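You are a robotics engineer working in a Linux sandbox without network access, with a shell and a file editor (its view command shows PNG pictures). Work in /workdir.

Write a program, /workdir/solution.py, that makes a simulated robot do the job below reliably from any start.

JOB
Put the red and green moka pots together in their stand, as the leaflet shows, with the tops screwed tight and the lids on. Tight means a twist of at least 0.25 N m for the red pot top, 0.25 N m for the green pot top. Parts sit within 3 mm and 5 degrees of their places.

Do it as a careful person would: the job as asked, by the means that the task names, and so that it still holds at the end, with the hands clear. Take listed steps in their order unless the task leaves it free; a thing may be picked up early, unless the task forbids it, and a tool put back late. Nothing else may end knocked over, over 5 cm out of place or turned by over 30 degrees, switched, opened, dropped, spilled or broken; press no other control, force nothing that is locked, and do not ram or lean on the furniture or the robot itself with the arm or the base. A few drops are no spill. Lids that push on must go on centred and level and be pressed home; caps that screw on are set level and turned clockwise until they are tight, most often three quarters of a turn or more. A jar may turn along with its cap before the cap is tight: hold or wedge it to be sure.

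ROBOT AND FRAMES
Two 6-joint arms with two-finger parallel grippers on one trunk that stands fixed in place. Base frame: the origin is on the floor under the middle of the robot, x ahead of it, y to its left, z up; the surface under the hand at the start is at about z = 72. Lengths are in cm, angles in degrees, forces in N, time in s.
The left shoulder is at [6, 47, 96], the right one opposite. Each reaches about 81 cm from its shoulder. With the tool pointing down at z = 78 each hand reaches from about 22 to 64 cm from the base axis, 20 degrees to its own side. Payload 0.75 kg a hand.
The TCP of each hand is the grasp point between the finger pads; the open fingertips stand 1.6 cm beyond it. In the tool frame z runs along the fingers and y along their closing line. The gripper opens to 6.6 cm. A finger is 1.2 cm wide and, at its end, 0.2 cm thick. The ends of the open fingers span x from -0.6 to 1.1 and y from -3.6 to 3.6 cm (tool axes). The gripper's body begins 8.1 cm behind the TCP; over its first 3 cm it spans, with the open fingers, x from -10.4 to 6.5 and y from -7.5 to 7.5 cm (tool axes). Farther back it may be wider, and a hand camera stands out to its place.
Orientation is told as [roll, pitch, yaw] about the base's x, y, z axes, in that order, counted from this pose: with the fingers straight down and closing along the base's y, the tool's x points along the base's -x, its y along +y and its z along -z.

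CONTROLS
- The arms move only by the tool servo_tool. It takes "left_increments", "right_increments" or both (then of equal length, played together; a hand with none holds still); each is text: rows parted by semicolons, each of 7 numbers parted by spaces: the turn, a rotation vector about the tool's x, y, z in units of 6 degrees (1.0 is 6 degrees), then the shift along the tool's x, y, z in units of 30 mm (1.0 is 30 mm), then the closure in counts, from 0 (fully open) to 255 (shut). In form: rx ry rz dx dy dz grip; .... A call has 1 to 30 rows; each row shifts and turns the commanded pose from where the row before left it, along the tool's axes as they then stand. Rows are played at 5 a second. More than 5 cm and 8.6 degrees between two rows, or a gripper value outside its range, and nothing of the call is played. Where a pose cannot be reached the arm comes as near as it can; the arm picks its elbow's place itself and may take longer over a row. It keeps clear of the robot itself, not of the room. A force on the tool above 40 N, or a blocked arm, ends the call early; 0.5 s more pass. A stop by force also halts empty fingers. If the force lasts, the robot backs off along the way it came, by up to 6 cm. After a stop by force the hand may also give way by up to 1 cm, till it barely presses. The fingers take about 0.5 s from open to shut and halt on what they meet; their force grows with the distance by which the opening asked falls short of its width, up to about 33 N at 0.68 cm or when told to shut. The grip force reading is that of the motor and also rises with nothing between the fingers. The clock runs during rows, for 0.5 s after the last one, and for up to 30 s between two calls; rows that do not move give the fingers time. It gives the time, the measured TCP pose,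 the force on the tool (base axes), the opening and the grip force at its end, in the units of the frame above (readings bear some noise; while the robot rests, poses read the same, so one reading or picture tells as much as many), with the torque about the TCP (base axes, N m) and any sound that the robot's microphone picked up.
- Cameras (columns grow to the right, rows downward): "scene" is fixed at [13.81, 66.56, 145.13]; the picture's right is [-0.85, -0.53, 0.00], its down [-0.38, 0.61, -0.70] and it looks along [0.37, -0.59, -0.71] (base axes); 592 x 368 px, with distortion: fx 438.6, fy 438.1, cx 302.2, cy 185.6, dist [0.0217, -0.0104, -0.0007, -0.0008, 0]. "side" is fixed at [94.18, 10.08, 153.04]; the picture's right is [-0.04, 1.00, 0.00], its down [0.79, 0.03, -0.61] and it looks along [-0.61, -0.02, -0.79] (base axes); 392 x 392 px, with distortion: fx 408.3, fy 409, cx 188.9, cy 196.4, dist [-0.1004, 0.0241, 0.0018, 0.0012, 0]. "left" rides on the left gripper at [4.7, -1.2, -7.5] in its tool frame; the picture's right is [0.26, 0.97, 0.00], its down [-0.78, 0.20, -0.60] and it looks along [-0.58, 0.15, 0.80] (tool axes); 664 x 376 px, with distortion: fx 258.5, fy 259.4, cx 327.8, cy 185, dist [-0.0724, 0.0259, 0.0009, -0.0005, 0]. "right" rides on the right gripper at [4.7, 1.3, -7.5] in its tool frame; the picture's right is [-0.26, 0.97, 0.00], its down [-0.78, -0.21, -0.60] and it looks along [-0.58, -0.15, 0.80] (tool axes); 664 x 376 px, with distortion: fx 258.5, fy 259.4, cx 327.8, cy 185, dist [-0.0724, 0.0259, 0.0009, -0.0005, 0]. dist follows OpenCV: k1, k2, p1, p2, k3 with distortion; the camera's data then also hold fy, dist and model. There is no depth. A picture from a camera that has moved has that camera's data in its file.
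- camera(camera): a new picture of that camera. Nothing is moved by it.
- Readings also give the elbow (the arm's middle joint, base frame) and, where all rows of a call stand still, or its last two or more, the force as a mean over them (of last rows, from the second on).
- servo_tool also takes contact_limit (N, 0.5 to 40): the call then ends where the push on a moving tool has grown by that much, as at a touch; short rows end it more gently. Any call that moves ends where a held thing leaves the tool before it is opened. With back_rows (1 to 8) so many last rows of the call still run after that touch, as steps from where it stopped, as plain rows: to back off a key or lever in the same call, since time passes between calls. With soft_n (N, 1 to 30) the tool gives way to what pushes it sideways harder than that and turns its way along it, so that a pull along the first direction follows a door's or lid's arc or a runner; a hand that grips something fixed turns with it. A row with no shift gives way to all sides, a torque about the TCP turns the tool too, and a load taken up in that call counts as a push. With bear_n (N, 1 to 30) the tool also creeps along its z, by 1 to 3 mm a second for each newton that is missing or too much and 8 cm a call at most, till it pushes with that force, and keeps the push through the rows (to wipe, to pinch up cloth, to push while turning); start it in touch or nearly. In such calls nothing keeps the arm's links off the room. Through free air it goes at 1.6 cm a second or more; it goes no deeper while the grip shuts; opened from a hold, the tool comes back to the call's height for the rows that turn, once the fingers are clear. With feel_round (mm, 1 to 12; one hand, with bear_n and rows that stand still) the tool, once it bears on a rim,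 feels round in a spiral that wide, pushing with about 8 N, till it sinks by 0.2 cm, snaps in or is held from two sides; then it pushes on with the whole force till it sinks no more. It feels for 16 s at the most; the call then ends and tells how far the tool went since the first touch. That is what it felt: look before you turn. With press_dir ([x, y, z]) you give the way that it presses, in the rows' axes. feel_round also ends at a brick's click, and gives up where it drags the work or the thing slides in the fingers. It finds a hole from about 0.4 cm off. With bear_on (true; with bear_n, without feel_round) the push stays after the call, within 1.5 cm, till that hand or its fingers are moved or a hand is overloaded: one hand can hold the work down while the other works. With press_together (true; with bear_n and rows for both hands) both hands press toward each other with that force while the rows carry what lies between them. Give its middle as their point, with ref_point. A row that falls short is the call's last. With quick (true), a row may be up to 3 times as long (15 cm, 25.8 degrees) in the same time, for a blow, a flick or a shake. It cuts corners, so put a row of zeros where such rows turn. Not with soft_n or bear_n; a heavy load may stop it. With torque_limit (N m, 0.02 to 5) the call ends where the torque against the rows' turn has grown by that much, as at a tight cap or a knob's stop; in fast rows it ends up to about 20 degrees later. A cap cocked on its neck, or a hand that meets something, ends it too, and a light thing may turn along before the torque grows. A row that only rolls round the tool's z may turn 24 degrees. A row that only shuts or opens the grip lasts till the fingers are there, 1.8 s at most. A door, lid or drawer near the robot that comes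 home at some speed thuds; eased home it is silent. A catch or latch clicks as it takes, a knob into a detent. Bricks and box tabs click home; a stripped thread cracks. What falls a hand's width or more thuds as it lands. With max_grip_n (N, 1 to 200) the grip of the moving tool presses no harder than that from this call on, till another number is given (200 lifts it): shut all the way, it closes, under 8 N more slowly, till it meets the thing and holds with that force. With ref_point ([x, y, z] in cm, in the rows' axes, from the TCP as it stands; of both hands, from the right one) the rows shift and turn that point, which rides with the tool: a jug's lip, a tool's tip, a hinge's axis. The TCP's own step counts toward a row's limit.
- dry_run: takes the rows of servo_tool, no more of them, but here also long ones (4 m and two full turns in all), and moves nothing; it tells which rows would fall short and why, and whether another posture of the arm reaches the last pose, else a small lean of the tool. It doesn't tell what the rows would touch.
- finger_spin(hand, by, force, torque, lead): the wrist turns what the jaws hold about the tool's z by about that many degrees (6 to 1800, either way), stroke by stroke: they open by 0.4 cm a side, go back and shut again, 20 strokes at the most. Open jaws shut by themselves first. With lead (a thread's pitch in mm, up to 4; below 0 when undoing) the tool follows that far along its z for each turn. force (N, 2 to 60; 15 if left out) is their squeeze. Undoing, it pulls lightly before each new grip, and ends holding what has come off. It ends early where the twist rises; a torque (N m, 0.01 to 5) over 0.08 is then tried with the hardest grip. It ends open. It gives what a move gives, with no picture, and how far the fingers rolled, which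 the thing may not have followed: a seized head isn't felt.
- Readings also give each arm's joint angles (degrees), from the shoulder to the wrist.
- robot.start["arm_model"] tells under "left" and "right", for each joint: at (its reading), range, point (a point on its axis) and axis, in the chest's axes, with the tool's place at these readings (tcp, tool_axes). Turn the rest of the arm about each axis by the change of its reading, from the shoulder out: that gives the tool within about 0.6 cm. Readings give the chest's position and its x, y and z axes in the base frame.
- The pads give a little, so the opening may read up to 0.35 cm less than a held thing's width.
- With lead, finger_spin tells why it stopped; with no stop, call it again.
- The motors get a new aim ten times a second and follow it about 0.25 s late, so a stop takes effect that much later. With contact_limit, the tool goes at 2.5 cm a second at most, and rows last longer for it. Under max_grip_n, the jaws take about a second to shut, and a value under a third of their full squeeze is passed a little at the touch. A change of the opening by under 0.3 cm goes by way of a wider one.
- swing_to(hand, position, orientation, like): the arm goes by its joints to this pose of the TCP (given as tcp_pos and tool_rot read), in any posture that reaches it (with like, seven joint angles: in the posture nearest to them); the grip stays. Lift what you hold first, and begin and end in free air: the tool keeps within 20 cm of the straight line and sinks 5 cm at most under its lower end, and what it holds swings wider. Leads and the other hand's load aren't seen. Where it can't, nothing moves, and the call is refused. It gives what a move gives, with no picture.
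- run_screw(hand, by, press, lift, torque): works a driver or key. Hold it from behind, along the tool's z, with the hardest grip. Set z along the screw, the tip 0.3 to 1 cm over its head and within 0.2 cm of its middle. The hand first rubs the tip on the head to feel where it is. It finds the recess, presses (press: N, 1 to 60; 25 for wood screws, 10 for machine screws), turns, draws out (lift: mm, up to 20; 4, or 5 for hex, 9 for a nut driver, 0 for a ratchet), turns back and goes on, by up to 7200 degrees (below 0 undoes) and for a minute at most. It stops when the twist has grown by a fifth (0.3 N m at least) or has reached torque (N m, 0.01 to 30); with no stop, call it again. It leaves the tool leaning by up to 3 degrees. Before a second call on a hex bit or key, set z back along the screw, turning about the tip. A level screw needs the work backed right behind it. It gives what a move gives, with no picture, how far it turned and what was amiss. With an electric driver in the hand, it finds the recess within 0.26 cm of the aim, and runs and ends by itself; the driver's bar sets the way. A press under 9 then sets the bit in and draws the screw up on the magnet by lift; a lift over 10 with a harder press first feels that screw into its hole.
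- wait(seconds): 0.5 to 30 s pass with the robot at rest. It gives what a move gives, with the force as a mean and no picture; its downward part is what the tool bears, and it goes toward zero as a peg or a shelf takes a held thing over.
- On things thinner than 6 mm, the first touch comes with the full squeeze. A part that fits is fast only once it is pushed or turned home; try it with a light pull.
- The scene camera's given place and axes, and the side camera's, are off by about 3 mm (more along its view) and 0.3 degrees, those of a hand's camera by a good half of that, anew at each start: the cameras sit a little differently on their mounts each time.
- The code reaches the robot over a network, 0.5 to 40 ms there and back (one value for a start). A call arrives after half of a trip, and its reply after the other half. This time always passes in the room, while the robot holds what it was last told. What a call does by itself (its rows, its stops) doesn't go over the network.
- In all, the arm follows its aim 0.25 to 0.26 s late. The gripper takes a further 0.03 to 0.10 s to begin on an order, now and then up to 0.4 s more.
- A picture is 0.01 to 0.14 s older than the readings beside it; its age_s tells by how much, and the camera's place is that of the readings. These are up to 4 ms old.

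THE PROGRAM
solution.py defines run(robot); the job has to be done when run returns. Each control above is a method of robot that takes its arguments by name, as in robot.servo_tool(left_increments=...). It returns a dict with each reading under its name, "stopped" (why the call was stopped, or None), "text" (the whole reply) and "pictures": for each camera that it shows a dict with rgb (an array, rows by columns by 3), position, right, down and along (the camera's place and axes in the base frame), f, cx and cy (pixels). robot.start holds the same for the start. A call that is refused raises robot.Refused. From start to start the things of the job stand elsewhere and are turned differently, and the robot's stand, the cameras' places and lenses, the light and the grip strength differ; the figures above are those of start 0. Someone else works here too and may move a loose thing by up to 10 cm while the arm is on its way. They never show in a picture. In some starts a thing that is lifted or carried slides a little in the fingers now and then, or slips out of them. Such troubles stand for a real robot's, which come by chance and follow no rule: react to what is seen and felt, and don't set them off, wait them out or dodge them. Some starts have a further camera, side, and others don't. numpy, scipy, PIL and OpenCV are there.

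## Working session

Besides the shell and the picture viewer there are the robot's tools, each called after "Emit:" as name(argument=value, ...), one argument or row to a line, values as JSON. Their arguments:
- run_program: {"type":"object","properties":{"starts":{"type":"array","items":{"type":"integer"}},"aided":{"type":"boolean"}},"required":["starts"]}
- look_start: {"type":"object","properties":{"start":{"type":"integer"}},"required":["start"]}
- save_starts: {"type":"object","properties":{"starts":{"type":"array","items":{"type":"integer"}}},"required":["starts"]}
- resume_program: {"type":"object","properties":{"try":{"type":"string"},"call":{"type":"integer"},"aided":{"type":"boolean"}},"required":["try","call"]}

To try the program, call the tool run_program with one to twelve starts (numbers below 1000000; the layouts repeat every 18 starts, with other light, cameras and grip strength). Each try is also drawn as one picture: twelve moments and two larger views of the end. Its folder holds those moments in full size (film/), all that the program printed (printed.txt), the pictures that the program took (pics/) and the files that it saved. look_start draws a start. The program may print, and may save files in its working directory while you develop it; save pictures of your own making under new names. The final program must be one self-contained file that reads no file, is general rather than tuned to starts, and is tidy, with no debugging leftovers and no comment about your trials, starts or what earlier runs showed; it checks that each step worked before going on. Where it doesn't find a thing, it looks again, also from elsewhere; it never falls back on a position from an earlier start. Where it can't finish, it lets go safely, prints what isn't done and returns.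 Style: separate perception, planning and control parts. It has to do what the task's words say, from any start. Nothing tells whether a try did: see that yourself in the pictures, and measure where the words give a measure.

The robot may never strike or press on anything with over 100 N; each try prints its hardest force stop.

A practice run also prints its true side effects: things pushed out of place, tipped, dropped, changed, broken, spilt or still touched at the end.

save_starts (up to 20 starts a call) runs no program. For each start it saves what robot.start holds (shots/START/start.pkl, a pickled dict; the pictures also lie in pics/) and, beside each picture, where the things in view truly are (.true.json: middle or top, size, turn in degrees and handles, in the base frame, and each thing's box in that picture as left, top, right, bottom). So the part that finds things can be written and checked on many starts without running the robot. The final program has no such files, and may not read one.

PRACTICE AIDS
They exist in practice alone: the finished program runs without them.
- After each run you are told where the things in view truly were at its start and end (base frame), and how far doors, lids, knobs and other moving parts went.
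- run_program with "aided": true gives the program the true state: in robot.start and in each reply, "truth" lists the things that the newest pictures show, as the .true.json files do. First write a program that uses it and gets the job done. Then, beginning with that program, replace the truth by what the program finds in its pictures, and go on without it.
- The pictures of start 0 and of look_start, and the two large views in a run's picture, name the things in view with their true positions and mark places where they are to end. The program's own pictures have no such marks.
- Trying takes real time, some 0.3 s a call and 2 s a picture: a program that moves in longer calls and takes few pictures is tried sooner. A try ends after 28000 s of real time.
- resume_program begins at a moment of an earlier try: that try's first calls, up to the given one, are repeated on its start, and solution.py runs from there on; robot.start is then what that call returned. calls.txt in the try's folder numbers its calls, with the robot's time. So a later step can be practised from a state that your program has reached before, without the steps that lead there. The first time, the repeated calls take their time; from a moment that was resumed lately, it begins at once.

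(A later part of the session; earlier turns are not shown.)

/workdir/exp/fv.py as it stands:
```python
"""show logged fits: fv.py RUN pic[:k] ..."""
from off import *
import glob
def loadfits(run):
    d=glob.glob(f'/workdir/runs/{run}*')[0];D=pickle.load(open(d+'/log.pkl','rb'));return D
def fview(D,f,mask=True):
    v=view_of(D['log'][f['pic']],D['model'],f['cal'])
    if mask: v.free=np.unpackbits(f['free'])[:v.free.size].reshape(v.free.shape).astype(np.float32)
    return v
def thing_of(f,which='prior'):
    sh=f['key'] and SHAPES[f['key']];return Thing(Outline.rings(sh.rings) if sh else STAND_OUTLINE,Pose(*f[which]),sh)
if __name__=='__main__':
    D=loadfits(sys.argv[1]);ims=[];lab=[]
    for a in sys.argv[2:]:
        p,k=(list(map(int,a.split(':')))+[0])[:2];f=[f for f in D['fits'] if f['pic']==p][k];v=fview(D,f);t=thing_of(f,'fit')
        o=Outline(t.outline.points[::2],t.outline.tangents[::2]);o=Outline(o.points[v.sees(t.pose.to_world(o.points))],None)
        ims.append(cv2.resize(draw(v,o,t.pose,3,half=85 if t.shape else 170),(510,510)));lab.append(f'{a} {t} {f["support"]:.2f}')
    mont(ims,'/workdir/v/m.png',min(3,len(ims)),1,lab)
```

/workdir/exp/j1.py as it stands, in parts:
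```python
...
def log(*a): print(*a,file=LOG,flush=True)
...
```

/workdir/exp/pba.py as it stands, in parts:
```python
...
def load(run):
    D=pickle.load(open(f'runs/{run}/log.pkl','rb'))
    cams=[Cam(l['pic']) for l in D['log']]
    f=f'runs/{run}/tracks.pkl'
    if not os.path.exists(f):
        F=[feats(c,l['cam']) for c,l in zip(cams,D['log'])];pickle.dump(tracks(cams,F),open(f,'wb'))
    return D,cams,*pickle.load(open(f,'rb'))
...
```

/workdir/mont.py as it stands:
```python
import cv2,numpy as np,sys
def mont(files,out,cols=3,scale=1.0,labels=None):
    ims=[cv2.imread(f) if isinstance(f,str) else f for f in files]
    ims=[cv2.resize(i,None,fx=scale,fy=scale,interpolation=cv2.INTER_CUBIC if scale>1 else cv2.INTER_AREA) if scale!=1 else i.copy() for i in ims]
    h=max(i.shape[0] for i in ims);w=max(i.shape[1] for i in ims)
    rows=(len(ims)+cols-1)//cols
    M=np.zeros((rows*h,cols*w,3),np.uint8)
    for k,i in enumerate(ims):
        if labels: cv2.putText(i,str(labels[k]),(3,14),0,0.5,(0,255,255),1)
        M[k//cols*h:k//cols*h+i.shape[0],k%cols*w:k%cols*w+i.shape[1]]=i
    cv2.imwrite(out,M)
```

```bash
cd /workdir; cat src/x_arm.py; cat exp/drop2.py; cat exp/j1.py; cat exp/dbg.py; cat exp/go.py
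```

```text
# ======================================================================================
# Control: one arm
# ======================================================================================

ROW_SHIFT, ROW_TURN = 3.0, rad(6.0)
SHOULDER = 1
SINKING_LEAD = rad(0.45)       # what the shoulder's command must be ahead for it to sink
RISING_LEAD = rad(-0.036)      # the same for rising, for each cm of reach
MOST_TRIM = rad(4.0)           # of any joint's command from its reading
COMPLIANCE = rad(1 / np.array([300, 250, 450, 100, 200, np.inf]))  # of each joint, for each N cm
FREE_PUSH, TOUCH_PUSH = 4.0, 7.2  # N that a sinking hand reads in free air, and when it has met something


class Arm:
    """Moves one hand in the calibrated frame and takes its pictures."""

    def __init__(self, robot, readings, side):
        self.robot, self.readings, self.side = robot, readings, side
        chest = Pose(np.array(readings["chest position"]), nearest_rotation(np.array(readings["chest axes"]).T))
        self.chain = Chain(readings["arm_model"][side], chest)
        self.calibration = Calibration(self.chain)
        self.closure = 0
        self.forget_command()

    def read(self, name):
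        return self.readings[f"{self.side}_{name}"]

    @property
    def read_pose(self):
        axes = Rotation.from_euler("xyz", self.read("tool_rot"), degrees=True).as_matrix() @ TOOL_DOWN
        return Pose(np.array(self.read("tcp_pos")), axes)

    @property
    def joints(self):
        """The joints' readings, refined by the finer reading of the tool's pose."""
        joints = rad(np.array(self.read("joint angles"))[MOVING_JOINTS])
        pose, jacobian, _ = self.chain.state(joints)
        weight = np.r_[[rad(0.03) / 0.01] * 3, [1.0] * 3]
        rows = np.vstack([jacobian * weight[:, None], np.eye(6)])
        wanted = np.r_[pose.error_to(self.read_pose) * weight, np.zeros(6)]
        return joints + np.linalg.lstsq(rows, wanted, rcond=None)[0]

    @property
    def pose(self):
        return self.calibration.tool(self.joints)

    @property
    def opening(self):
        return self.read("grip_width")

    @property
    def push(self):
        """The upward force on the tool, with the joints' friction in it."""
        return self.read("contact_force")[2]

    @property
    def steady_push(self):
        """The push on a hand at rest, less the friction that then shows along the stretched arm."""
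        return np.dot(self.read("contact_force"), UP - 0.28 * level(self.chain.heading(self.pose.point)))

    @property
    def twist(self):
        """The torque against a clockwise roll, with the joints' friction in it."""
        return self.read("moment")[2]

    def look(self):
        return self.view(self.robot.camera(camera=self.side)["pictures"][self.side])

    def view(self, picture):
        view = HandView(picture, self.side, self.joints, self.read_pose, self.opening)
        self.calibration.place(view)
        return view

    def play(self, commands, **options):
        """Plays a list of joint commands, a row or more each. Returns why it stopped, if it did."""
        rows, last = [], self.chain.pose(self.command)
        for joints in commands:
            pose = self.chain.pose(joints)
            shift, spin = pose.point - last.point, turn_of(last.axes.T @ pose.axes)
            count = max(1, math.ceil(norm(shift) / 4.5), math.ceil(deg(norm(spin)) / 8.0))
            for i in range(count):
                local = shift @ last.axes @ turn(spin * i / count)
                numbers = np.r_[spin / ROW_TURN, local / ROW_SHIFT] / count
                rows.append(" ".join(f"{n:.5f}" for n in numbers))
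            last = pose
        stopped = self.send(rows, **options)
        if not stopped:
            self.command = commands[-1]
        return stopped

    def send(self, rows, **options):
        for first in range(0, len(rows), 30):
            increments = "; ".join(f"{row} {self.closure}" for row in rows[first:first + 30])
            reply = self.robot.servo_tool(**{f"{self.side}_increments": increments}, **options)
            self.readings.update(reply)
            if reply["stopped"]:
                self.forget_command()
                return reply["stopped"]
        return None

    def forget_command(self):
        self.command, self.command_known = self.joints, False

    def shoulder_lead(self, joints, sinking):
        wrist = self.chain.wrist(self.chain.pose(joints))
        return SINKING_LEAD if sinking else RISING_LEAD * norm((wrist - self.chain.shoulder)[:2])

    def follow(self, poses, fine=False, rest=0, **options):
        """Goes through the poses, with the shoulder's friction made up for.

        With `fine`, the trim that the other joints have been given stays.
        """
        offsets, last = self.calibration.offsets, self.joints
        trim, commands = np.clip(self.command - last, -MOST_TRIM, MOST_TRIM), []
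        for pose in poses:
            joints = self.chain.solve(pose, last + offsets) - offsets
            change = joints[SHOULDER] - last[SHOULDER]
            if abs(change) > rad(0.1):
                lead = self.shoulder_lead(joints, change > 0)
                if abs(lead - trim[SHOULDER]) > rad(0.6) or not fine:
                    trim[SHOULDER] = lead
                    if not commands:
                        commands.append(last + trim)
            if not fine:
                trim[np.arange(6) != SHOULDER] *= 0.5
            commands.append(joints + trim)
            last = joints
        before = self.joints
        stopped = self.play(commands + commands[-1:] * rest, **options)
        travel = (self.joints - before)[SHOULDER]
        if not (stopped or self.command_known) and abs(travel) > rad(1.0):
            self.command, self.command_known = self.joints, True
            self.command[SHOULDER] += trim[SHOULDER]
        return stopped

    def move(self, pose, step=3.0, **options):
        """Goes straight to `pose`, `step` cm a row, rolling the way that the wrist's range allows."""
        return self.follow(self.chain.line(self.pose, pose, step), **options)

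    def error(self, goal, tip):
        """How far the point `tip` of the tool frame, and the tool's axes, are from `goal`."""
        pose = self.pose
        return np.r_[goal.to_world(tip) - pose.to_world(tip), pose.error_to(goal)[3:]]

    def nudge(self, error, tip, sink=0.0, gain=0.6):
        """One small step against the error, sideways and in angle, and `sink` cm down."""
        pose, jacobian, _ = self.chain.state(self.joints + self.calibration.offsets)
        jacobian[:3] += np.cross(jacobian[3:].T, pose.axes @ tip).T
        step = np.linalg.solve(jacobian, [0, 0, -sink, 0, 0, 0])
        weight = 1 / np.r_[0.04, 0.04, 0.4, rad([0.6, 0.6, 0.6])]
        rows = np.vstack([jacobian * weight[:, None], np.diag(1 / rad([1.0, 0.01, 1.0, 1.0, 1.0, 1.0]))])
        wanted = np.r_[error * [1, 1, 0, 1, 1, 1] * weight, np.zeros(6)]
        return self.play([self.command + step + gain * np.linalg.lstsq(rows, wanted, rcond=None)[0]])

    def settle(self, goal, tip=(0, 0, 0), within=0.06, angle=rad(0.8), tries=10):
        """Brings the point `tip` of the tool frame over or under where `goal` has it."""
        for attempt in range(tries + 1):
            error = self.error(goal, tip)
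            if norm(error[:2]) < within and norm(error[3:]) < angle:
                return True
            if attempt == tries or self.nudge(error, tip):
                return False

    def sink(self, goal, tip=(0, 0, 0), within=0.1, step=0.25):
        """Sinks to `goal` in small steps, keeping in line, unless it meets something first.

        Returns the height that is left.
        """
        waited = 0
        for count in range(80):
            error = self.error(goal, tip)
            if -error[2] < 0.08 or (count and self.push > TOUCH_PUSH):
                break
            waited = waited + 1 if norm(error[:2]) > within and waited < 3 else 0
            if self.nudge(error, tip, 0.0 if waited else min(step, max(-error[2] * 0.7, 0.1))):
                break
        return -self.error(goal, tip)[2]

    def rise(self, height, tip=(0, 0, 0), step=0.5):
        """Rises in small steps, keeping in line."""
        goal, command = self.pose.shifted(UP * height), self.command.copy()
        command[SHOULDER] = self.joints[SHOULDER] + 0.8 * self.shoulder_lead(self.joints, False)
        stopped = self.play([command])
        for _ in range(30):
            error = self.error(goal, tip)
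            if stopped or error[2] < 0.1:
                break
            stopped = self.nudge(error, tip, -step)
        return stopped

    def bear(self, force, below=0.0):
        """Adds about this force to what the hand bears on a point so far below its TCP."""
        jacobian = self.chain.state(self.joints)[1]
        return self.play([self.command + COMPLIANCE * (np.r_[force, np.cross(force, UP * below)] @ jacobian)])

    def press(self, force):
        """Presses straight down with about this force, until the hand is relaxed or stopped."""
        for _ in range(8):
            missing = min(force + FREE_PUSH - self.steady_push, 9.0)
            if missing < 1.5 or self.bear(-0.75 * missing * UP):
                return

    def still_presses(self):
        """Whether a press has lasted. An overload between two calls ends it and resets the command."""
        if self.steady_push < TOUCH_PUSH:
            self.forget_command()
        return self.steady_push >= TOUCH_PUSH

    def relax(self):
        """Stops pressing on whatever the hand touches."""
        if self.steady_push > 18.0:
            self.play([self.command + (self.joints - self.command) / 4])
            self.still_presses()
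        return self.play([self.joints])

    @property
    def roll_angle(self):
        """How far the hand is rolled counter-clockwise from the middle of its range."""
        return self.chain.roll(self.pose)

    @property
    def roll_room(self):
        """How far the hand can still roll clockwise."""
        return self.roll_angle + ROLL_RANGE

    def roll(self, angle, rest=0, **options):
        """Rolls the hand clockwise, if the angle is above zero."""
        if angle <= 0:
            return None
        clockwise = np.r_[np.zeros(5), np.sign(self.chain.axes[-1] @ self.chain.tool.axes[:, 2])]
        steps = np.linspace(0, angle, math.ceil(angle / rad(7.9)) + 1)[1:]
        commands = [self.command + clockwise * step for step in steps]
        return self.play(commands + commands[-1:] * rest, **options)

    def rest(self, rows):
        return self.play([self.command] * rows)

    def aim_opening(self, width):
        """Sets the opening that the fingers take with the next move."""
        self.closure = int(np.clip(round(255 * (1 - width / OPEN_WIDTH)), 0, 255))

    def set_opening(self, width, force=200):
        self.aim_opening(width)
        return self.play([self.command], max_grip_n=force)


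# drop parts, then photograph the whole board
def fumble(job,rng,lo=50,hi=62):
    A=job.arm;h=job.hold;part=h.part;b=job.bench;kind=part.shape.kind
    s=rng.uniform(0,1)**2;aim=part.pose.point*(1-s)+b.seat(part.shape)*s
    aim=b.board.pose.to_world(np.clip(b.board.pose.to_local(aim),[-17,-9,0],[17,6,0]))
    lean=rad(rng.uniform(lo,hi)) if kind!='funnel' else h.move.lean+rad(rng.uniform(8,25))
    if kind!='funnel': lean=np.clip(h.move.lean-lean,rad(-42),1)
    best=None
    for _ in range(60):
        yaw=A.chain.heading(aim)+rad(rng.uniform(-130,130))
        p=job.planner.raised(Pose(at_height(aim,b.floor+5),hand_axes(yaw,lean)),*job.hand_and_load())
        if A.chain.slack(p.shifted(UP*8))>2 and 25<deg(A.chain.bend(p))<112: best=p;break
        aim=aim-0.3*level(A.chain.heading(aim))
    if best: job.travel(best);A.move(best.shifted(-UP*1.2),.5)
    part.pose=A.pose@h.grasp;job.hold=None;A.set_opening(6.6);A.rest(8);A.move(A.pose.shifted(UP*6),1.5);A.aim_opening(1.5)
def work(job):
    job.first_survey();R=G['R'];rng=np.random.default_rng(int(abs(job.bench.stand.pose.point[0])*1000));b=job.bench;G['drops']=[]
    keys=[('funnel','large'),('funnel','small'),('boiler',SIZES[rng.integers(2)]),('top',SIZES[rng.integers(2)])]
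    for key in keys:
        part=b.parts[SHAPES[key]]
        try:
            try: job.pick(part)
            except Setback as e:
                job.recover(e,1);job.pick(part)
            fumble(job,rng);A=job.arm
            point=at_height(part.pose.point,b.floor)
            poses=search_poses(A.chain,point,job.look_past_load());i0=len(R.log)
            for q in poses: job.look_past_load(q)
            t=R.truth[NAMES[key]];print(key,'from',part.pose.point.round(0),t['centre'],t['tilt'])
            G['drops'].append(dict(key=key,near=point,pics=list(range(i0,len(R.log)))))
            part.pose=upright(at_height(t['centre'],b.floor+1))
        except (Setback,Impasse) as e:
            print('skip',key,e)
            if job.hold: job.hold=None;job.arm.set_opening(6.6)
    i0=len(R.log);job.look_over_board(b.board.pose.point)
    for x in G['drops']: x.update(all=list(range(i0,len(R.log))),truth=R.truth[NAMES[x['key']]],state=copy.deepcopy(state(job)))
    pickle.dump(G['drops'],open('drops.pkl','wb'))
Job.work=work
Job.left_undone=lambda j:['experiment']
def run(robot): dev_run(robot)
# dev wrapper: records pictures, fits, truth and job states
import time,traceback,copy,os,sys
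NAMES={('boiler','large'):'large boiler',('boiler','small'):'small boiler',('funnel','large'):'large filled funnel',('funnel','small'):'small filled funnel',('gasket','large'):'large gasket',('gasket','small'):'small gasket',('plate','large'):'large filter plate',('plate','small'):'small filter plate',('top','large'):'red pot top',('top','small'):'green pot top',('lid','large'):'red pot lid',('lid','small'):'green pot lid'}
G={'fits':[]};LOG=open('log.txt','w')
def log(*a): print(*a,file=LOG,flush=True)
def tfoot(thing):
    T=G['R'].truth;n=NAMES[thing.shape.kind,thing.shape.size] if thing.shape else 'pot stand'
    if n not in T: return None,None
    t=T[n];c=at_height(t['centre'],t['foot_top_z'][0])
    return (c+1.6*level(rad(t['yaw'])) if thing.shape and thing.shape.kind=='top' else c),t
_fit=fit_outline
def fit_outline(*a,**k):
    G.setdefault('all',[]).append(_fit(*a,**k));return G['all'][-1]
_measure=measure
def measure(view,thing,*a,**k):
    prior=thing.pose;G['all']=[];r=_measure(view,thing,*a,**k);f=next((x for x in G['all'] if x.pose is r),None) or max(G['all'],key=lambda x:x.support);c,t=tfoot(thing);who=sys._getframe(1).f_code.co_name;who2=sys._getframe(2).f_code.co_name
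    i=len(G['R'].log)-1
    G['fits'].append(dict(kw=k,pic=i,who=who,who2=who2,key=thing.shape and (thing.shape.kind,thing.shape.size),prior=(prior.point,prior.axes),fit=(f.pose.point,f.pose.axes),support=f.support,seen=f.seen,free=np.packbits(view.free>.5),cal=G['job'].arms[view.side].calibration.values.copy()))
    log('  [%d #%d] %s/%s %s'%(i,G['R'].n,who2,who,thing),f.pose.point,'d',f.pose.point-prior.point,'tilt',deg(f.pose.axes[:2,2]).round(1),'sup %.2f seen %.2f'%(f.support,f.seen),'' if r else 'NONE','' if c is None else '| true %s off %s t%s y%s'%(c.round(1),f.pose.point-c,t['tilt'],t['yaw']))
    return r
def state(job):
    b=job.bench;P=lambda p:(p.point,p.axes);h=job.hold
    return dict(arms={s:(a.calibration.values,a.command,a.command_known,a.closure) for s,a in job.arms.items()},side=job.arm.side,board=P(b.board.pose),stand=P(b.stand.pose),parts={(s.kind,s.size):P(p.pose) for s,p in b.parts.items()},placed=[(s.kind,s.size) for s in b.placed],tight=[(s.kind,s.size) for s in job.tight],aimed=[(s.kind,s.size) for s in job.screwed],home=job.stand_home,drags=job.drags,hold=h and ((h.part.shape.kind,h.part.shape.size),dict(vars(h.move)),P(h.grasp)),model=job.readings['arm_model'])
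def restore(job,S):
    for s,a in job.arms.items(): a.calibration.values,a.command,a.command_known,a.closure=S['arms'][s]
    job.arm=job.arms[S['side']]
    job.bench=b=Bench(Thing(BOARD_OUTLINE,Pose(*S['board'])),Thing(STAND_OUTLINE,Pose(*S['stand'])),{SHAPES[k]:Thing(Outline.rings(SHAPES[k].rings),Pose(*p),SHAPES[k]) for k,p in S['parts'].items()})
    b.placed={SHAPES[k] for k in S['placed']};job.tight={SHAPES[k] for k in S['tight']};job.screwed={SHAPES[k] for k in S.get('aimed',[])};job.stand_home=S['home'];job.drags=S['drags']
    job.planner=Planner({s:a.chain for s,a in job.arms.items()},b)
    if S['hold']:
        k,m,g=S['hold'];job.hold=Hold(b.parts[SHAPES[k]],Move(**m),Pose(*g),job.arm.opening,job.arm.look());job.measure_hold(job.hold.view)
def wrapm(cls,name,before=None,after=None):
    f=getattr(cls,name)
    def g(s,*a,**k):
        n=G['R'].n
        if before: before(s,*a,**k)
        r=f(s,*a,**k)
        if after: after(s,n,r,*a,**k)
        return r
    g.__code__=g.__code__.replace(co_name=name);setattr(cls,name,g)
def brief(A):
    L=A.readings;d=A.side;P=A.pose
    return 'p %s F %s M %s w %s %s'%(P.point,L[d+'_contact_force'],L[d+'_moment'],L[d+'_grip_width'],L[d+'_finger_force'])
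def b_step(job):
    n=G['R'].n+G['n0'];G['states'][n]=copy.deepcopy(state(job));log('== step at call',n,'t %.0f real %.0f'%(job.readings['time_s'],time.time()-G['t0']))
    if G.get('stop') and G['stop'](job): raise Impasse('dev stop')
wrapm(Job,'step',b_step)
wrapm(Job,'recover',lambda j,s,c:log('!! SETBACK',c,s,'| lost',s.lost))
wrapm(Planner,'move',after=lambda p,n,m,part:log('pick',part,m and '%s lean %.0f yaw %.0f->%.0f cost %.1f spot %s'%(m.side,deg(m.lean),deg(m.pick_yaw),deg(m.place_yaw),m.cost,m.spot)))
wrapm(Job,'drag_stand',lambda j,s:log('drag',s))
wrapm(Arm,'settle',after=lambda A,n,r,goal,tip=(0,0,0),**k:log('  settle',r,G['R'].n-n,A.error(goal,tip)[:3],deg(A.error(goal,tip)[3:])))
wrapm(Arm,'sink',after=lambda A,n,r,goal,tip=(0,0,0),**k:log('  sink left %.2f'%r,G['R'].n-n,A.error(goal,tip)[:2],brief(A)))
def b_rise(A,*a,**k): G['p']=A.pose.point
wrapm(Arm,'rise',b_rise,lambda A,n,r,*a,**k:log('  rise',G['R'].n-n,A.pose.point-G['p'],r or ''))
wrapm(Arm,'set_opening',after=lambda A,n,r,*a,**k:log('  grip',a,brief(A),r or ''))
def b_roll(A,*a,**k): G['room']=A.roll_room
wrapm(Arm,'roll',b_roll,lambda A,n,r,ang,*a,**k:log('  roll %.0f did %.0f'%(deg(ang),deg(G['room']-A.roll_room)),k,'#',G['R'].n,brief(A),'tilt %.1f'%deg(A.pose.tilt),(r or '')[:90]))
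wrapm(Arm,'press',after=lambda A,n,r,f:log('  press',f,G['R'].n-n,brief(A),'tilt %.1f'%deg(A.pose.tilt)))
wrapm(Job,'measure_hold',after=lambda j,n,r,v:log('    grasp',j.hold.grasp.point,deg(j.hold.grasp.axes[:2,2]).round(1)))
_run=run
def dev_run(robot,resume=None,stop=None):
    R=G['R']=Rec(robot);G.update(states={},t0=time.time(),n0=0,stop=stop)
    init=Job.__init__
    if resume:
        S=pickle.load(open('/workdir/runs/%s/states.pkl'%resume[0],'rb'))[resume[1]];G['n0']=resume[1];R.start=dict(R.start,arm_model=S['model'])
        Job.first_survey=lambda job:restore(job,S)
    def init2(job,r): init(job,r);G['job']=job
    Job.__init__=init2
    try: _run(R)
    except Exception: traceback.print_exc(file=sys.stdout)
    finally:
        print('calls',R.n,'pics',len(R.log),'t',R.last['time_s'],'real %.0f'%(time.time()-G['t0']))
        pickle.dump(G['states'],open('states.pkl','wb'));R.save(fits=G['fits'])
import pickle,time
np.set_printoptions(precision=2,suppress=True,linewidth=200)
class Rec:
    """records pictures and truth"""
    limit,most,t0=3600,2100,time.time()
    def __init__(s,robot):
        s.r=robot;s.start=robot.start;s.Refused=robot.Refused;s.last=dict(robot.start);s.log=[];s.truth={};s.tag='';s.n=0;s.note(robot.start);s.f=open('trace.txt','w')
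    def note(s,r):
        for t in (r.get('truth') or []): s.truth[t['name']]=t
    def __getattr__(s,name):
        def f(**k):
            if time.time()-s.t0>s.limit or s.n>s.most: raise SystemError('dev limit')
            r=getattr(s.r,name)(**k);s.last.update(r);s.note(r);s.n+=1
            if name!='camera':
                d='left' if ('left_increments' in k or k.get('hand')=='left') else 'right'
                s.f.write(f"{s.n} {name} {d} rows {k.get(d+'_increments','').count(';')+1} { {a:b for a,b in k.items() if not a.endswith('increments')} } p {r.get(d+'_tcp_pos')} rot {r.get(d+'_tool_rot')} F {r.get(d+'_contact_force')} M {r.get(d+'_moment')} w {r.get(d+'_grip_width')} {r.get(d+'_finger_force')} {[l for l in r['text'].split(chr(10)) if not l.startswith(('left','right','chest','time','stops so'))]}\n");s.f.flush()
            if name=='camera': s.log.append(dict(tag=s.tag,n=s.n,cam=k['camera'],pic=r['pictures'][k['camera']],truth=dict(s.truth),read={k:v for k,v in s.last.items() if k not in('pictures','text','truth')}))
            return r
        return f
    def save(s,**k): pickle.dump(dict(log=s.log,model=s.start.get('arm_model'),**k),open('log.pkl','wb'))
def tr(R,*ns):
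    for n in ns:
        t=R.truth[n];print('   truth',n,t['centre'],'yaw',t['yaw'],'tilt',t['tilt'],t['foot_top_z'])
def show(A,tag):
    L=A.readings;d=A.side;P=A.pose
    print(tag,'#',A.robot.n,'p',P.point,'rpy',Rotation.from_matrix(P.axes@TOOL_DOWN).as_euler('xyz',degrees=True).round(1),'F',L[d+'_contact_force'],'M',L[d+'_moment'],'w',L[d+'_grip_width'],L[d+'_finger_force'],[l[:150] for l in L['text'].split('\n') if not l.startswith(('left','right','chest','time','stops so'))] or '')
CALX={'left':np.array([0.27,0.48,-0.33,-1.76,1.48,1.54,0.14,0.03,0.11,0.11,-0.28,-0.03]),'right':np.array([0.67,0.26,0,-1.15,-0.38,0.73,-0.08,0.08,-0.02,0.01,-0.11,-0.01])}
def arms0(robot):
    R=Rec(robot);rd=dict(robot.start)
    if 'arm_model' not in rd: rd['arm_model']=pickle.load(open('/workdir/shots/0/start.pkl','rb'))['arm_model']
    out=[]
    for s in('left','right'):
        A=Arm(R,rd,s);x=CALX[s].copy();x[:6]=rad(x[:6]);x[9:]=rad(x[9:]);A.calibration.values=x;out.append(A)
    return R,*out
DEBUG=[]
def run(robot): dev_run(robot)
```

```bash
cd /workdir; cut -c1-260 runs/035_start131/log.txt | head -60; cat runs/035_start131/printed.txt; cat exp/dr.py; cat exp/dr2.py; cat exp/dr3.py; cat exp/pv.py
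```

```text
pick large funnel right lean 42 yaw 72->57 cost 11.1 spot None
  [22 #48] work/pick large funnel [ 55.66 -16.39  73.19] d [-0.03  0.02 -0.09] tilt [ 0.1 -0.1] sup 0.97 seen 1.00  | true [ 55.9 -16.6  73.2] off [-0.24  0.21 -0.01] t0 y112.0
  settle True 0 [ 0.01  0.09 -1.45] [ 0.26  0.03 -0.14]
  sink left 0.06 4 [-0.05  0.02] p [ 55.53 -16.98  79.64] F [-9.0, -3.2, 3.6] M [0.0, 0.17, 0.22] w 6.22 0.1
  grip (0.0, 15) p [ 55.61 -16.92  79.66] F [-9.6, -3.6, 4.2] M [-0.07, -0.11, -0.15] w 4.67 13.3 
  [23 #55] measure_hold/measure_hold large funnel [ 55.65 -16.42  73.23] d [-0.01 -0.03  0.04] tilt [0.8 0. ] sup 0.95 seen 0.79  | true [ 56.  -16.6  73.2] off [-0.35  0.18  0.03] t1 y112.0
    grasp [3.95 0.13 5.09] [-38.7  -0.8]
  rise 6 [0.12 0.02 1.88] 
  grip (6.6,) p [ 53.55 -10.13  81.97] F [-1.6, -1.4, 1.9] M [-0.11, 0.07, -0.23] w 6.59 0.0 
pick small funnel left lean 15 yaw -32->-49 cost 1.1 spot None
  [29 #79] work/pick small funnel [58.47 13.77 73.4 ] d [-0.26 -0.11  0.03] tilt [-0.3  0. ] sup 0.11 seen 1.00 NONE | true [58.1 16.4 73.2] off [ 0.37 -2.63  0.2 ] t180 y-162.0
!! SETBACK 1 the small funnel isn't where it was | lost small funnel
pick small boiler left lean 9 yaw -63->-49 cost 0.7 spot None
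  [79 #180] work/pick small boiler [33.7  -6.46 73.28] d [-0.    0.17 -0.04] tilt [ 0.2 -0.3] sup 0.75 seen 1.00  | true [34.  -6.7 73.2] off [-0.3   0.24  0.08] t0 y-90.0
  settle True 0 [ 0.11 -0.04 -3.67] [-0.07  0.02  0.38]
  sink left 0.07 12 [-0.    0.04] p [33.66 -6.4  77.64] F [-9.0, 15.9, 2.1] M [-0.23, -0.07, 0.03] w 6.6 0.0
  grip (0.0, 20) p [33.67 -6.46 77.63] F [-2.1, 2.5, 3.9] M [-0.07, -0.09, 0.04] w 5.09 19.2 
  [80 #195] measure_hold/measure_hold small boiler [33.68 -6.55 73.3 ] d [-0.02 -0.09  0.02] tilt [ 0.2 -0.5] sup 0.69 seen 0.82  | true [34.  -6.8 73.2] off [-0.32  0.25  0.1 ] t0 y-90.0
    grasp [ 0.61 -0.01  4.28] [-9.8 -0.3]
  rise 4 [-0.02 -0.01  1.09] 
  grip (6.6,) p [37.37 -3.53 80.95] F [0.3, -0.8, 2.5] M [0.17, 0.06, 0.19] w 6.61 0.1 
pick small top right lean 18 yaw 53->51 cost 3.1 spot None
  [86 #216] work/pick small top [ 45.05 -10.03  73.36] d [-0.1   0.04  0.06] tilt [ 0.3 -0.1] sup 0.85 seen 1.00  | true [ 45.4 -10.1  73.2] off [-0.31  0.11  0.16] t0 y77.0
  settle True 0 [ 0.07  0.06 -3.12] [ 0.18 -0.47 -0.2 ]
  sink left 0.02 11 [-0.01 -0.1 ] p [45.19 -9.81 79.11] F [1.1, 0.8, 3.7] M [-0.1, 0.22, 0.0] w 6.62 0.1
  grip (0.0, 30) p [45.21 -9.85 79.05] F [-0.4, -1.4, 4.7] M [0.12, 0.16, 0.03] w 5.3 25.7 
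  [87 #230] measure_hold/measure_hold small top [45.05 -9.95 73.33] d [ 0.01  0.08 -0.03] tilt [-0.3 -0.1] sup 0.79 seen 0.65  | true [ 45.4 -10.1  73.2] off [-0.31  0.19  0.13] t1 y77.0
    grasp [1.94 0.06 5.38] [-17.5   0.2]
  rise 5 [-0.13 -0.11  1.  ] 
  grip (6.6,) p [ 44.51 -10.37  80.17] F [-6.9, -11.4, 2.0] M [-0.01, 0.11, -0.07] w 6.6 0.0 
('funnel', 'large') from [ 56. -11.  76.] [53.7, -10.4, 74.7] 65
skip ('funnel', 'small') the small funnel can't be found
('boiler', 'small') from [41. -4. 78.] [36.9, -11.6, 75.7] 90
('top', 'small') from [ 47. -14.  77.] [49.9, -8.2, 75.2] 89
Not done: experiment
calls 295 pics 115 t 457.4 real 318
from fv import *
def drops(run):
    for d in sorted(glob.glob(f'/workdir/runs/{run}*')):
        try: X=pickle.load(open(d+'/drops.pkl','rb'))
        except Exception: continue
        D=pickle.load(open(d+'/log.pkl','rb'))
        for x in X:
            S=x['state'];i0,i1,i2=x['pics'];x['run']=d[-3:]
            V=[view_of(D['log'][i],D['model'],S['arms'][D['log'][i]['cam']][0]) for i in range(i0,i2)]
            x['far'],x['close']=V[:i1-i0],V[i1-i0:];x['T']=[D['log'][i]['truth'] for i in range(i0,i2)]
            x['board']=Pose(*S['board']);x['off']=Pose(*S['stand']).point+UP*1.2-x['T'][0]['pot stand']['centre']
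            if x['truth']['centre'][2]>70: yield x
if __name__=='__main__':
    ims=[];lab=[]
    for x in drops('034'):
        if x['truth']['tilt']<10 or x['key'][0] not in sys.argv[1:]: continue
        for v in x['close'][::2]:
            c=np.array([x['truth']['centre']])+x['off'];ims.append(draw(v,Outline(c,None),upright([0,0,0]),2,half=85));lab.append(f"{x['run']} {x['key']} {x['truth']['tilt']}")
    mont(ims[:20],'/workdir/v/m.png',4,1,lab)
from dr import *
import time
def things(x):
    return {k:Thing(Outline.rings(SHAPES[k].rings),Pose(*p),SHAPES[k]) for k,p in x['state']['parts'].items()}
def overlay(v,sh,pose,half=60,scale=2):
    P,T,s=Contour(sh,.4).facing(v.camera.point,pose.point[None],pose.axes[:,2][None])
    return draw(v,Outline(P[s],None),upright([0,0,0]),scale,half=half)
if __name__=='__main__':
  ims=[];lab=[]
  for x in drops(sys.argv[1]):
    if x['key'][0] not in sys.argv[2:]: continue
    sh=SHAPES[x['key']];t=time.time();taken=[p for k,p in things(x).items() if k!=x['key']]
    pose,score=find_fallen(x['far'],x['board'],sh,taken,x['near']);tr=x['T'][3][NAMES[x['key']]]
    e=pose.to_world([0,0,sh.height/2])-tr['centre']-x['off']
    print(x['run'],x['key'],'score %.2f'%score,'err',e,'%.2f'%norm(e),'tilt %.0f'%deg(math.acos(pose.axes[2,2])),tr['tilt'],'dist %.0f'%norm((np.array(tr['centre'])-x['near'])[:2]),'%.1fs'%(time.time()-t),flush=True)
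    v=max(x['far'],key=lambda v:v.sees(pose.to_world(hull_points(sh))).mean());ims.append(overlay(v,sh,pose));lab.append(f"{x['run']} {x['key'][0]} {score:.2f}")
  mont(ims,'/workdir/v/m.png',6,1,lab)
from dr2 import *
ims=[];lab=[];out={}
for x in drops(sys.argv[1]):
    if x['key'][0] not in sys.argv[2:]: continue
    sh=SHAPES[x['key']];t=time.time();tr=x['truth'];c=tr['centre']+x['off']
    V=[v for v,T in zip(x['far']+x['close'],x['T']) if T[NAMES[x['key']]]['centre']==tr['centre']]
    pose,score=find_fallen(V,x['board'],sh,c+np.random.uniform(-3,3,(3000,3)))
    e=pose.to_world([0,0,sh.height/2])-c
    print(x['run'],x['key'],len(V),'score %.2f'%score,'err',e,'%.2f'%norm(e),'tilt %.0f'%deg(math.acos(pose.axes[2,2])),tr['tilt'],'%.1fs'%(time.time()-t),flush=True)
    v=max(x['close'],key=lambda v:v.sees(pose.to_world(hull_points(sh))).mean());ims.append(overlay(v,sh,pose,80));lab.append(f"{x['run']} {x['key'][0]} {score:.2f}")
mont(ims,'/workdir/v/m.png',5,1,lab)
"""show logged pictures: pv.py RUN ids"""
from fv import *
D=loadfits(sys.argv[1]);ids=list(map(int,sys.argv[2:]))
mont([D['log'][i]['pic']['rgb'][:,:,::-1].copy() for i in ids],'/workdir/v/m.png',2,1,ids)
```

```bash
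cd /workdir/exp; python3 - <<'E'
import pickle
D=pickle.load(open('/workdir/runs/035_start131/log.pkl','rb'))
last=None
for i,l in enumerate(D['log']):
    t=l['truth'].get('small filled funnel')
    s=(t['centre'],t['tilt'],t['yaw'],t['foot_top_z'])
    if s!=last: print(i,l['n'],l['cam'],s)
    last=s
E
python3 pv.py 035_start131 29 30 31 32; sed -n 72,80p ../runs/035_start131/trace.txt | cut -c1-330
```

```text
0 3 left ([59.1, 13.6, 75.5], 0, 97.0, [73.2, 77.7])
29 79 left ([58.1, 16.4, 75.5], 180, -162.0, [73.2, 77.7])
124 servo_tool right rows 10 {} p [46.79, -2.41, 91.47] rot [17.1, -10.4, 33.3] F [-10.1, -9.2, -0.3] M [-0.16, 0.03, 0.07] w 1.5 0.1 []
126 servo_tool right rows 14 {} p [36.23, -6.46, 93.03] rot [16.3, 3.2, 102.0] F [12.4, 14.6, 0.4] M [0.24, -0.1, -0.03] w 1.5 0.1 []
128 servo_tool right rows 14 {} p [40.74, -8.25, 97.9] rot [9.2, 7.7, 167.5] F [11.8, 14.8, 3.6] M [-0.14, 0.18, -0.06] w 1.5 0.1 []
130 servo_tool right rows 14 {} p [43.08, -11.12, 94.39] rot [-13.3, 13.4, 100.4] F [-2.2, -3.7, 1.0] M [0.06, 0.03, 0.02] w 1.5 0.0 []
132 servo_tool right rows 16 {} p [46.56, -12.59, 91.68] rot [-9.4, -14.4, 33.3] F [8.6, 7.7, -0.1] M [-0.11, 0.21, -0.03] w 1.5 0.0 []
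134 servo_tool right rows 12 {} p [34.8, -11.64, 95.53] rot [2.2, 28.5, 50.7] F [-10.8, -12.7, -3.0] M [0.14, -0.18, -0.05] w 1.5 0.0 []
136 servo_tool right rows 14 {} p [44.04, -8.0, 92.19] rot [13.4, 11.9, -9.7] F [12.7, 10.0, 0.7] M [-0.05, 0.24, 0.09] w 1.5 0.1 []
138 servo_tool right rows 12 {} p [36.79, -3.78, 96.03] rot [-0.8, 16.8, -62.2] F [9.5, 10.8, -0.7] M [0.11, -0.15, 0.03] w 1.5 0.0 []
140 servo_tool right rows 14 {} p [24.75, -2.38, 92.52] rot [-14.8, 17.0, 2.3] F [-7.1, -12.3, -2.1] M [0.26, 0.0, -0.06] w 1.5 0.2 []
```

View /workdir/v/m.png

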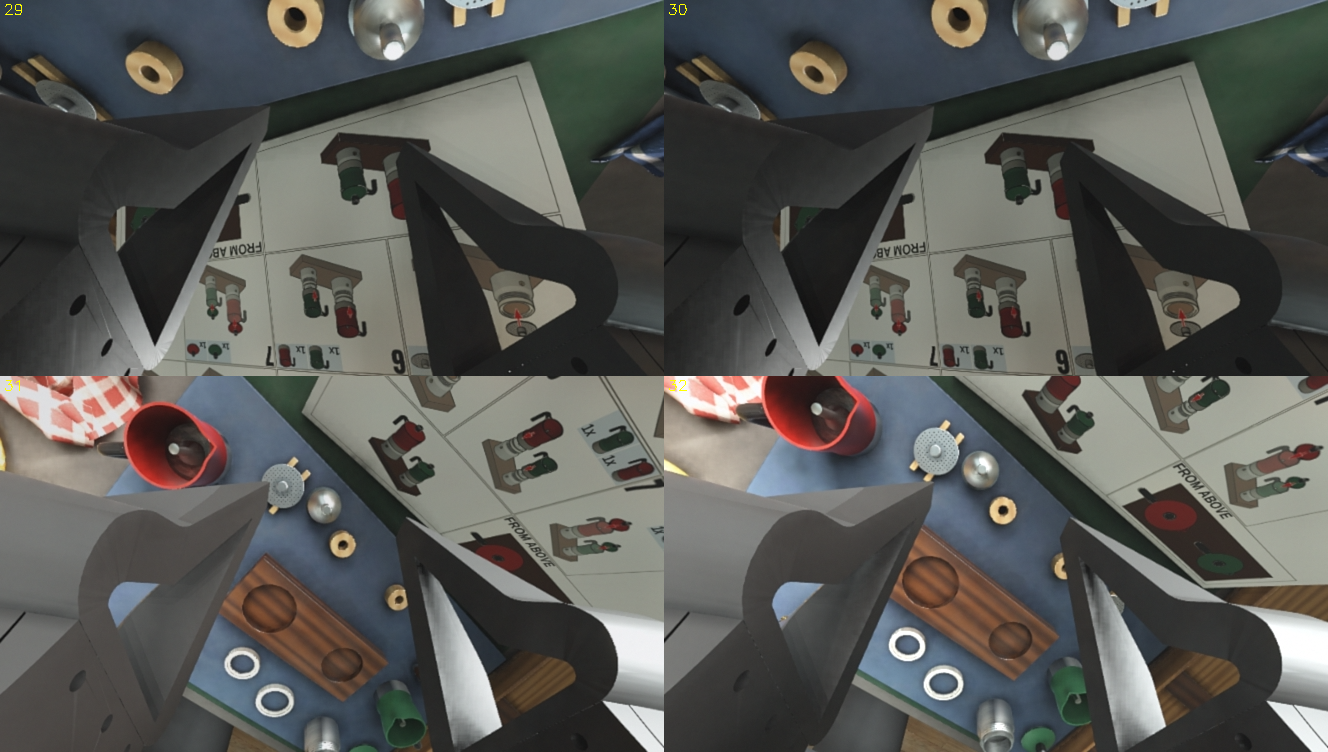

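```bash
cd /workdir; grep -H "slipped\|can't be found" runs/0[12]*/printed.txt runs/03[0-3]*/printed.txt | cut -c1-140; ls runs | cut -c1-3 | uniq -c | tr '\n' ' '; cat exp/fv.py
```

```text
runs/023_start2/printed.txt:Not finished: the stand can't be found
runs/024_start38/printed.txt:Stopped: the large gasket can't be found
runs/024_start39/printed.txt:Stopped: the stand can't be found
runs/025_start39/printed.txt:Setback: the small top slipped out of the fingers
runs/025_start39/printed.txt:Setback: the small top slipped out of the fingers
runs/025_start39/printed.txt:Setback: the small top slipped out of the fingers
runs/025_start39/printed.txt:Setback: the small top slipped out of the fingers
runs/025_start39/printed.txt:Stopped: the small top can't be found
runs/025_start52/printed.txt:Setback: the small top slipped out of the fingers
runs/025_start52/printed.txt:Stopped: the small top can't be found
runs/026_start52/printed.txt:Setback: the small top slipped out of the fingers
runs/026_start52/printed.txt:Stopped: the small top can't be found
runs/027_start62/printed.txt:Stopped: the small plate can't be found
runs/028_start74/printed.txt:Setback: the large boiler slipped in the fingers
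runs/028_start74/printed.txt:Setback: the large boiler slipped in the fingers
runs/028_start74/printed.txt:Stopped: the large boiler can't be found
runs/028_start79/printed.txt:Stopped: the large top can't be found
runs/029_start87/printed.txt:Setback: the large boiler slipped in the fingers
runs/029_start89/printed.txt:Stopped: the small lid can't be found
runs/030_start92/printed.txt:Stopped: the small lid can't be found
runs/031_start100/printed.txt:Setback: the large top slipped in the fingers
runs/032_start114/printed.txt:Setback: the large boiler slipped in the fingers
runs/032_start115/printed.txt:Stopped: the large lid can't be found
runs/032_start117/printed.txt:Setback: the large boiler slipped in the fingers
runs/032_start119/printed.txt:Setback: the large top slipped in the fingers
runs/033_start113/printed.txt:Setback: the small boiler slipped in the fingers
runs/033_start117/printed.txt:Setback: the small top slipped in the fingers
runs/033_start118/printed.txt:Setback: the large funnel slipped in the fingers
runs/033_start118/printed.txt:Stopped: the large funnel can't be found
      1 003       3 004       1 005       1 006       1 007       1 008       1 009       1 010       1 011       1 012       1 013       1 014       1 015       1 016       1 017       9 018      10 019       1 020       2 021       1 022       2 023       4 024       4 025       6 026       9 027      12 028       9 029      10 030      10 031      10 032       8 033       8 034       7 035 """show logged fits: fv.py RUN pic[:k] ..."""
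from off import *
import glob
def loadfits(run):
    d=glob.glob(f'/workdir/runs/{run}*')[0];D=pickle.load(open(d+'/log.pkl','rb'));return D
def fview(D,f,mask=True):
    v=view_of(D['log'][f['pic']],D['model'],f['cal'])
    if mask: v.free=np.unpackbits(f['free'])[:v.free.size].reshape(v.free.shape).astype(np.float32)
    return v
def thing_of(f,which='prior'):
    sh=f['key'] and SHAPES[f['key']];return Thing(Outline.rings(sh.rings) if sh else STAND_OUTLINE,Pose(*f[which]),sh)
if __name__=='__main__':
    D=loadfits(sys.argv[1]);ims=[];lab=[]
    for a in sys.argv[2:]:
        p,k=(list(map(int,a.split(':')))+[0])[:2];f=[f for f in D['fits'] if f['pic']==p][k];v=fview(D,f);t=thing_of(f,'fit')
        o=Outline(t.outline.points[::2],t.outline.tangents[::2]);o=Outline(o.points[v.sees(t.pose.to_world(o.points))],None)
        ims.append(cv2.resize(draw(v,o,t.pose,3,half=85 if t.shape else 170),(510,510)));lab.append(f'{a} {t} {f["support"]:.2f}')
    mont(ims,'/workdir/v/m.png',min(3,len(ims)),1,lab)
```

```bash
cd /workdir/exp; cat off.py; for r in "028_start74:large boiler" "028_start79:red pot top" "033_start118:large filled funnel" "025_start39:green pot top" "026_start52:green pot top"; do python3 - "$r" <<'E'
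import pickle,sys
r,n=sys.argv[1].split(':');print(r,n)
try: D=pickle.load(open(f'/workdir/runs/{r}/log.pkl','rb'))
except Exception as e: print(e);sys.exit()
last=None
for i,l in enumerate(D['log']):
    t=l['truth'].get(n)
    if not t: continue
    s=(t['centre'],t['tilt'],t['yaw'],t['foot_top_z'])
    if s!=last: print('  ',i,l['n'],l['cam'],s)
    last=s
print('  n',len(D['log']))
E
done; df -h /workdir | tail -1
```

```text
"""offline: load the core + a log, rebuild views"""
import sys,pickle
sys.path.insert(0,'/workdir')
from mont import mont
exec(''.join(open('/workdir/'+f).read() for f in open('/workdir/src/ORDER').read().split()+['exp/dbg.py']))
class Fake:
    def __init__(s,l): s.l=l
    def camera(s,camera): return {'pictures':{camera:s.l['pic']}}
def view_of(l,model,cal=None):
    rd=dict(l['read']);rd['arm_model']=model
    A=Arm(Fake(l),rd,l['cam']);x=CALX[l['cam']].copy();x[:6]=rad(x[:6]);x[9:]=rad(x[9:]);A.calibration.values=x if cal is None else cal
    return A.look()
def load(run):
    D=pickle.load(open(f'/workdir/runs/{run}/log.pkl','rb'));m=D['model'] or pickle.load(open('/workdir/shots/0/start.pkl','rb'))['arm_model']
    return D['log'],m
def draw(v,outl,pose,scale=3,crop=None,half=110):
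    im=cv2.resize(v.rgb[:,:,::-1],None,fx=scale,fy=scale,interpolation=cv2.INTER_CUBIC)
    px=v.project(pose.to_world(outl.points))
    for p in px: cv2.circle(im,tuple(((p+.5)*scale-.5).round().astype(int)),1,(0,255,0),-1)
    c=(px.mean(0) if crop is None else np.array(crop))*scale
    im=cv2.copyMakeBorder(im,*[half*scale]*4,cv2.BORDER_CONSTANT);c=c.astype(int)
    return im[c[1]:c[1]+2*half*scale,c[0]:c[0]+2*half*scale]

NAMES={('boiler','large'):'large boiler',('boiler','small'):'small boiler',('funnel','large'):'large filled funnel',('funnel','small'):'small filled funnel',('gasket','large'):'large gasket',('gasket','small'):'small gasket',('plate','large'):'large filter plate',('plate','small'):'small filter plate',('top','large'):'red pot top',('top','small'):'green pot top',('lid','large'):'red pot lid',('lid','small'):'green pot lid'}
def foot(T,key):
    t=T[NAMES[key]];c=at_height(t['centre'],t['foot_top_z'][0])
    return c+1.6*level(rad(t['yaw'])) if key[0]=='top' else c
028_start74 large boiler
[Errno 2] No such file or directory: '/workdir/runs/028_start74/log.pkl'
028_start79 red pot top
[Errno 2] No such file or directory: '/workdir/runs/028_start79/log.pkl'
033_start118 large filled funnel
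   0 3 left ([53.8, 9.6, 75.9], 0, 49.0, [73.2, 78.5])
   31 181 left ([53.8, 9.6, 75.9], 1, 49.0, [73.2, 78.6])
   32 188 left ([52.2, 8.6, 75.5], 40, 52.0, [71.7, 79.4])
  n 88
025_start39 green pot top
[Errno 2] No such file or directory: '/workdir/runs/025_start39/log.pkl'
026_start52 green pot top
[Errno 2] No such file or directory: '/workdir/runs/026_start52/log.pkl'
/dev/vda        252G  5.8G   76G   8% /
```

```bash
cd /workdir; grep -n "large boiler" runs/028_start74/log.txt | cut -c1-230 | tail -8; grep -n "large top" runs/028_start79/log.txt | cut -c1-230| tail -5; cd exp; python3 pv.py 033_start118 32 33 34 35 36 37
```

```text
11:pick large boiler left lean 15 yaw -51->-57 cost 2.2 spot None
12:  [24 #71] step/pick large boiler [32.58 12.58 73.07] d [-0.81 -0.7  -0.  ] tilt [0.1 0. ] sup 0.16 seen 1.00 NONE | true [34.8 15.1 73.2] off [-2.22 -2.52 -0.13] t0 y-90.0
13:!! SETBACK 1 the large boiler isn't where it was | lost large boiler
15:pick large boiler left lean 15 yaw -47->-57 cost 2.2 spot None
16:  [30 #82] step/pick large boiler [35.53 15.44 73.07] d [ 0.01 -0.05  0.02] tilt [0.2 0.3] sup 0.91 seen 1.00  | true [34.8 15.1 73.2] off [ 0.73  0.34 -0.13] t0 y-90.0
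20:  [31 #97] measure_hold/measure_hold large boiler [35.55 15.42 73.11] d [ 0.02 -0.01  0.04] tilt [0.5 0.2] sup 0.84 seen 0.84  | true [34.8 15.1 73.2] off [ 0.75  0.32 -0.09] t0 y-90.0
24:!! SETBACK 2 the large boiler slipped in the fingers | lost large boiler
25:!! SETBACK 3 the large boiler slipped in the fingers | lost large boiler
207:  [69 #618] measure_hold/measure_hold large top [46.91 19.38 84.33] d [ 0.13 -0.11  0.03] tilt [-0.7  0.7] sup 0.67 seen 0.69  | true [47.4 19.2 84.2] off [-0.48  0.23  0.13] t2 y134.0
210:  [70 #620] measure_hold/measure_hold large top [40.78  8.07 84.12] d [-0.06 -0.   -0.01] tilt [-0.8  0.3] sup 0.70 seen 0.69  | true [41.3  7.8 84. ] off [-0.49  0.24  0.12] t1 y135.0
215:  [87 #653] measure_hold/measure_hold large top [49.95 28.91 78.59] d [ 0.02  0.01 -0.03] tilt [-0.7  0.6] sup 0.76 seen 0.70  | true [50.6 28.7 78.5] off [-0.61  0.21  0.09] t1 y154.0
221:  [88 #677] put_aside/let_go large top [50.42 29.65 75.93] d [0.73 0.09 0.08] tilt [ 0.1 -0.5] sup 0.20 seen 1.00 NONE | true [50.6 29.3 78.5] off [-0.15  0.35 -2.57] t0 y146.0
222:!! SETBACK 1 the large top didn't stay where it was put | lost large top
```

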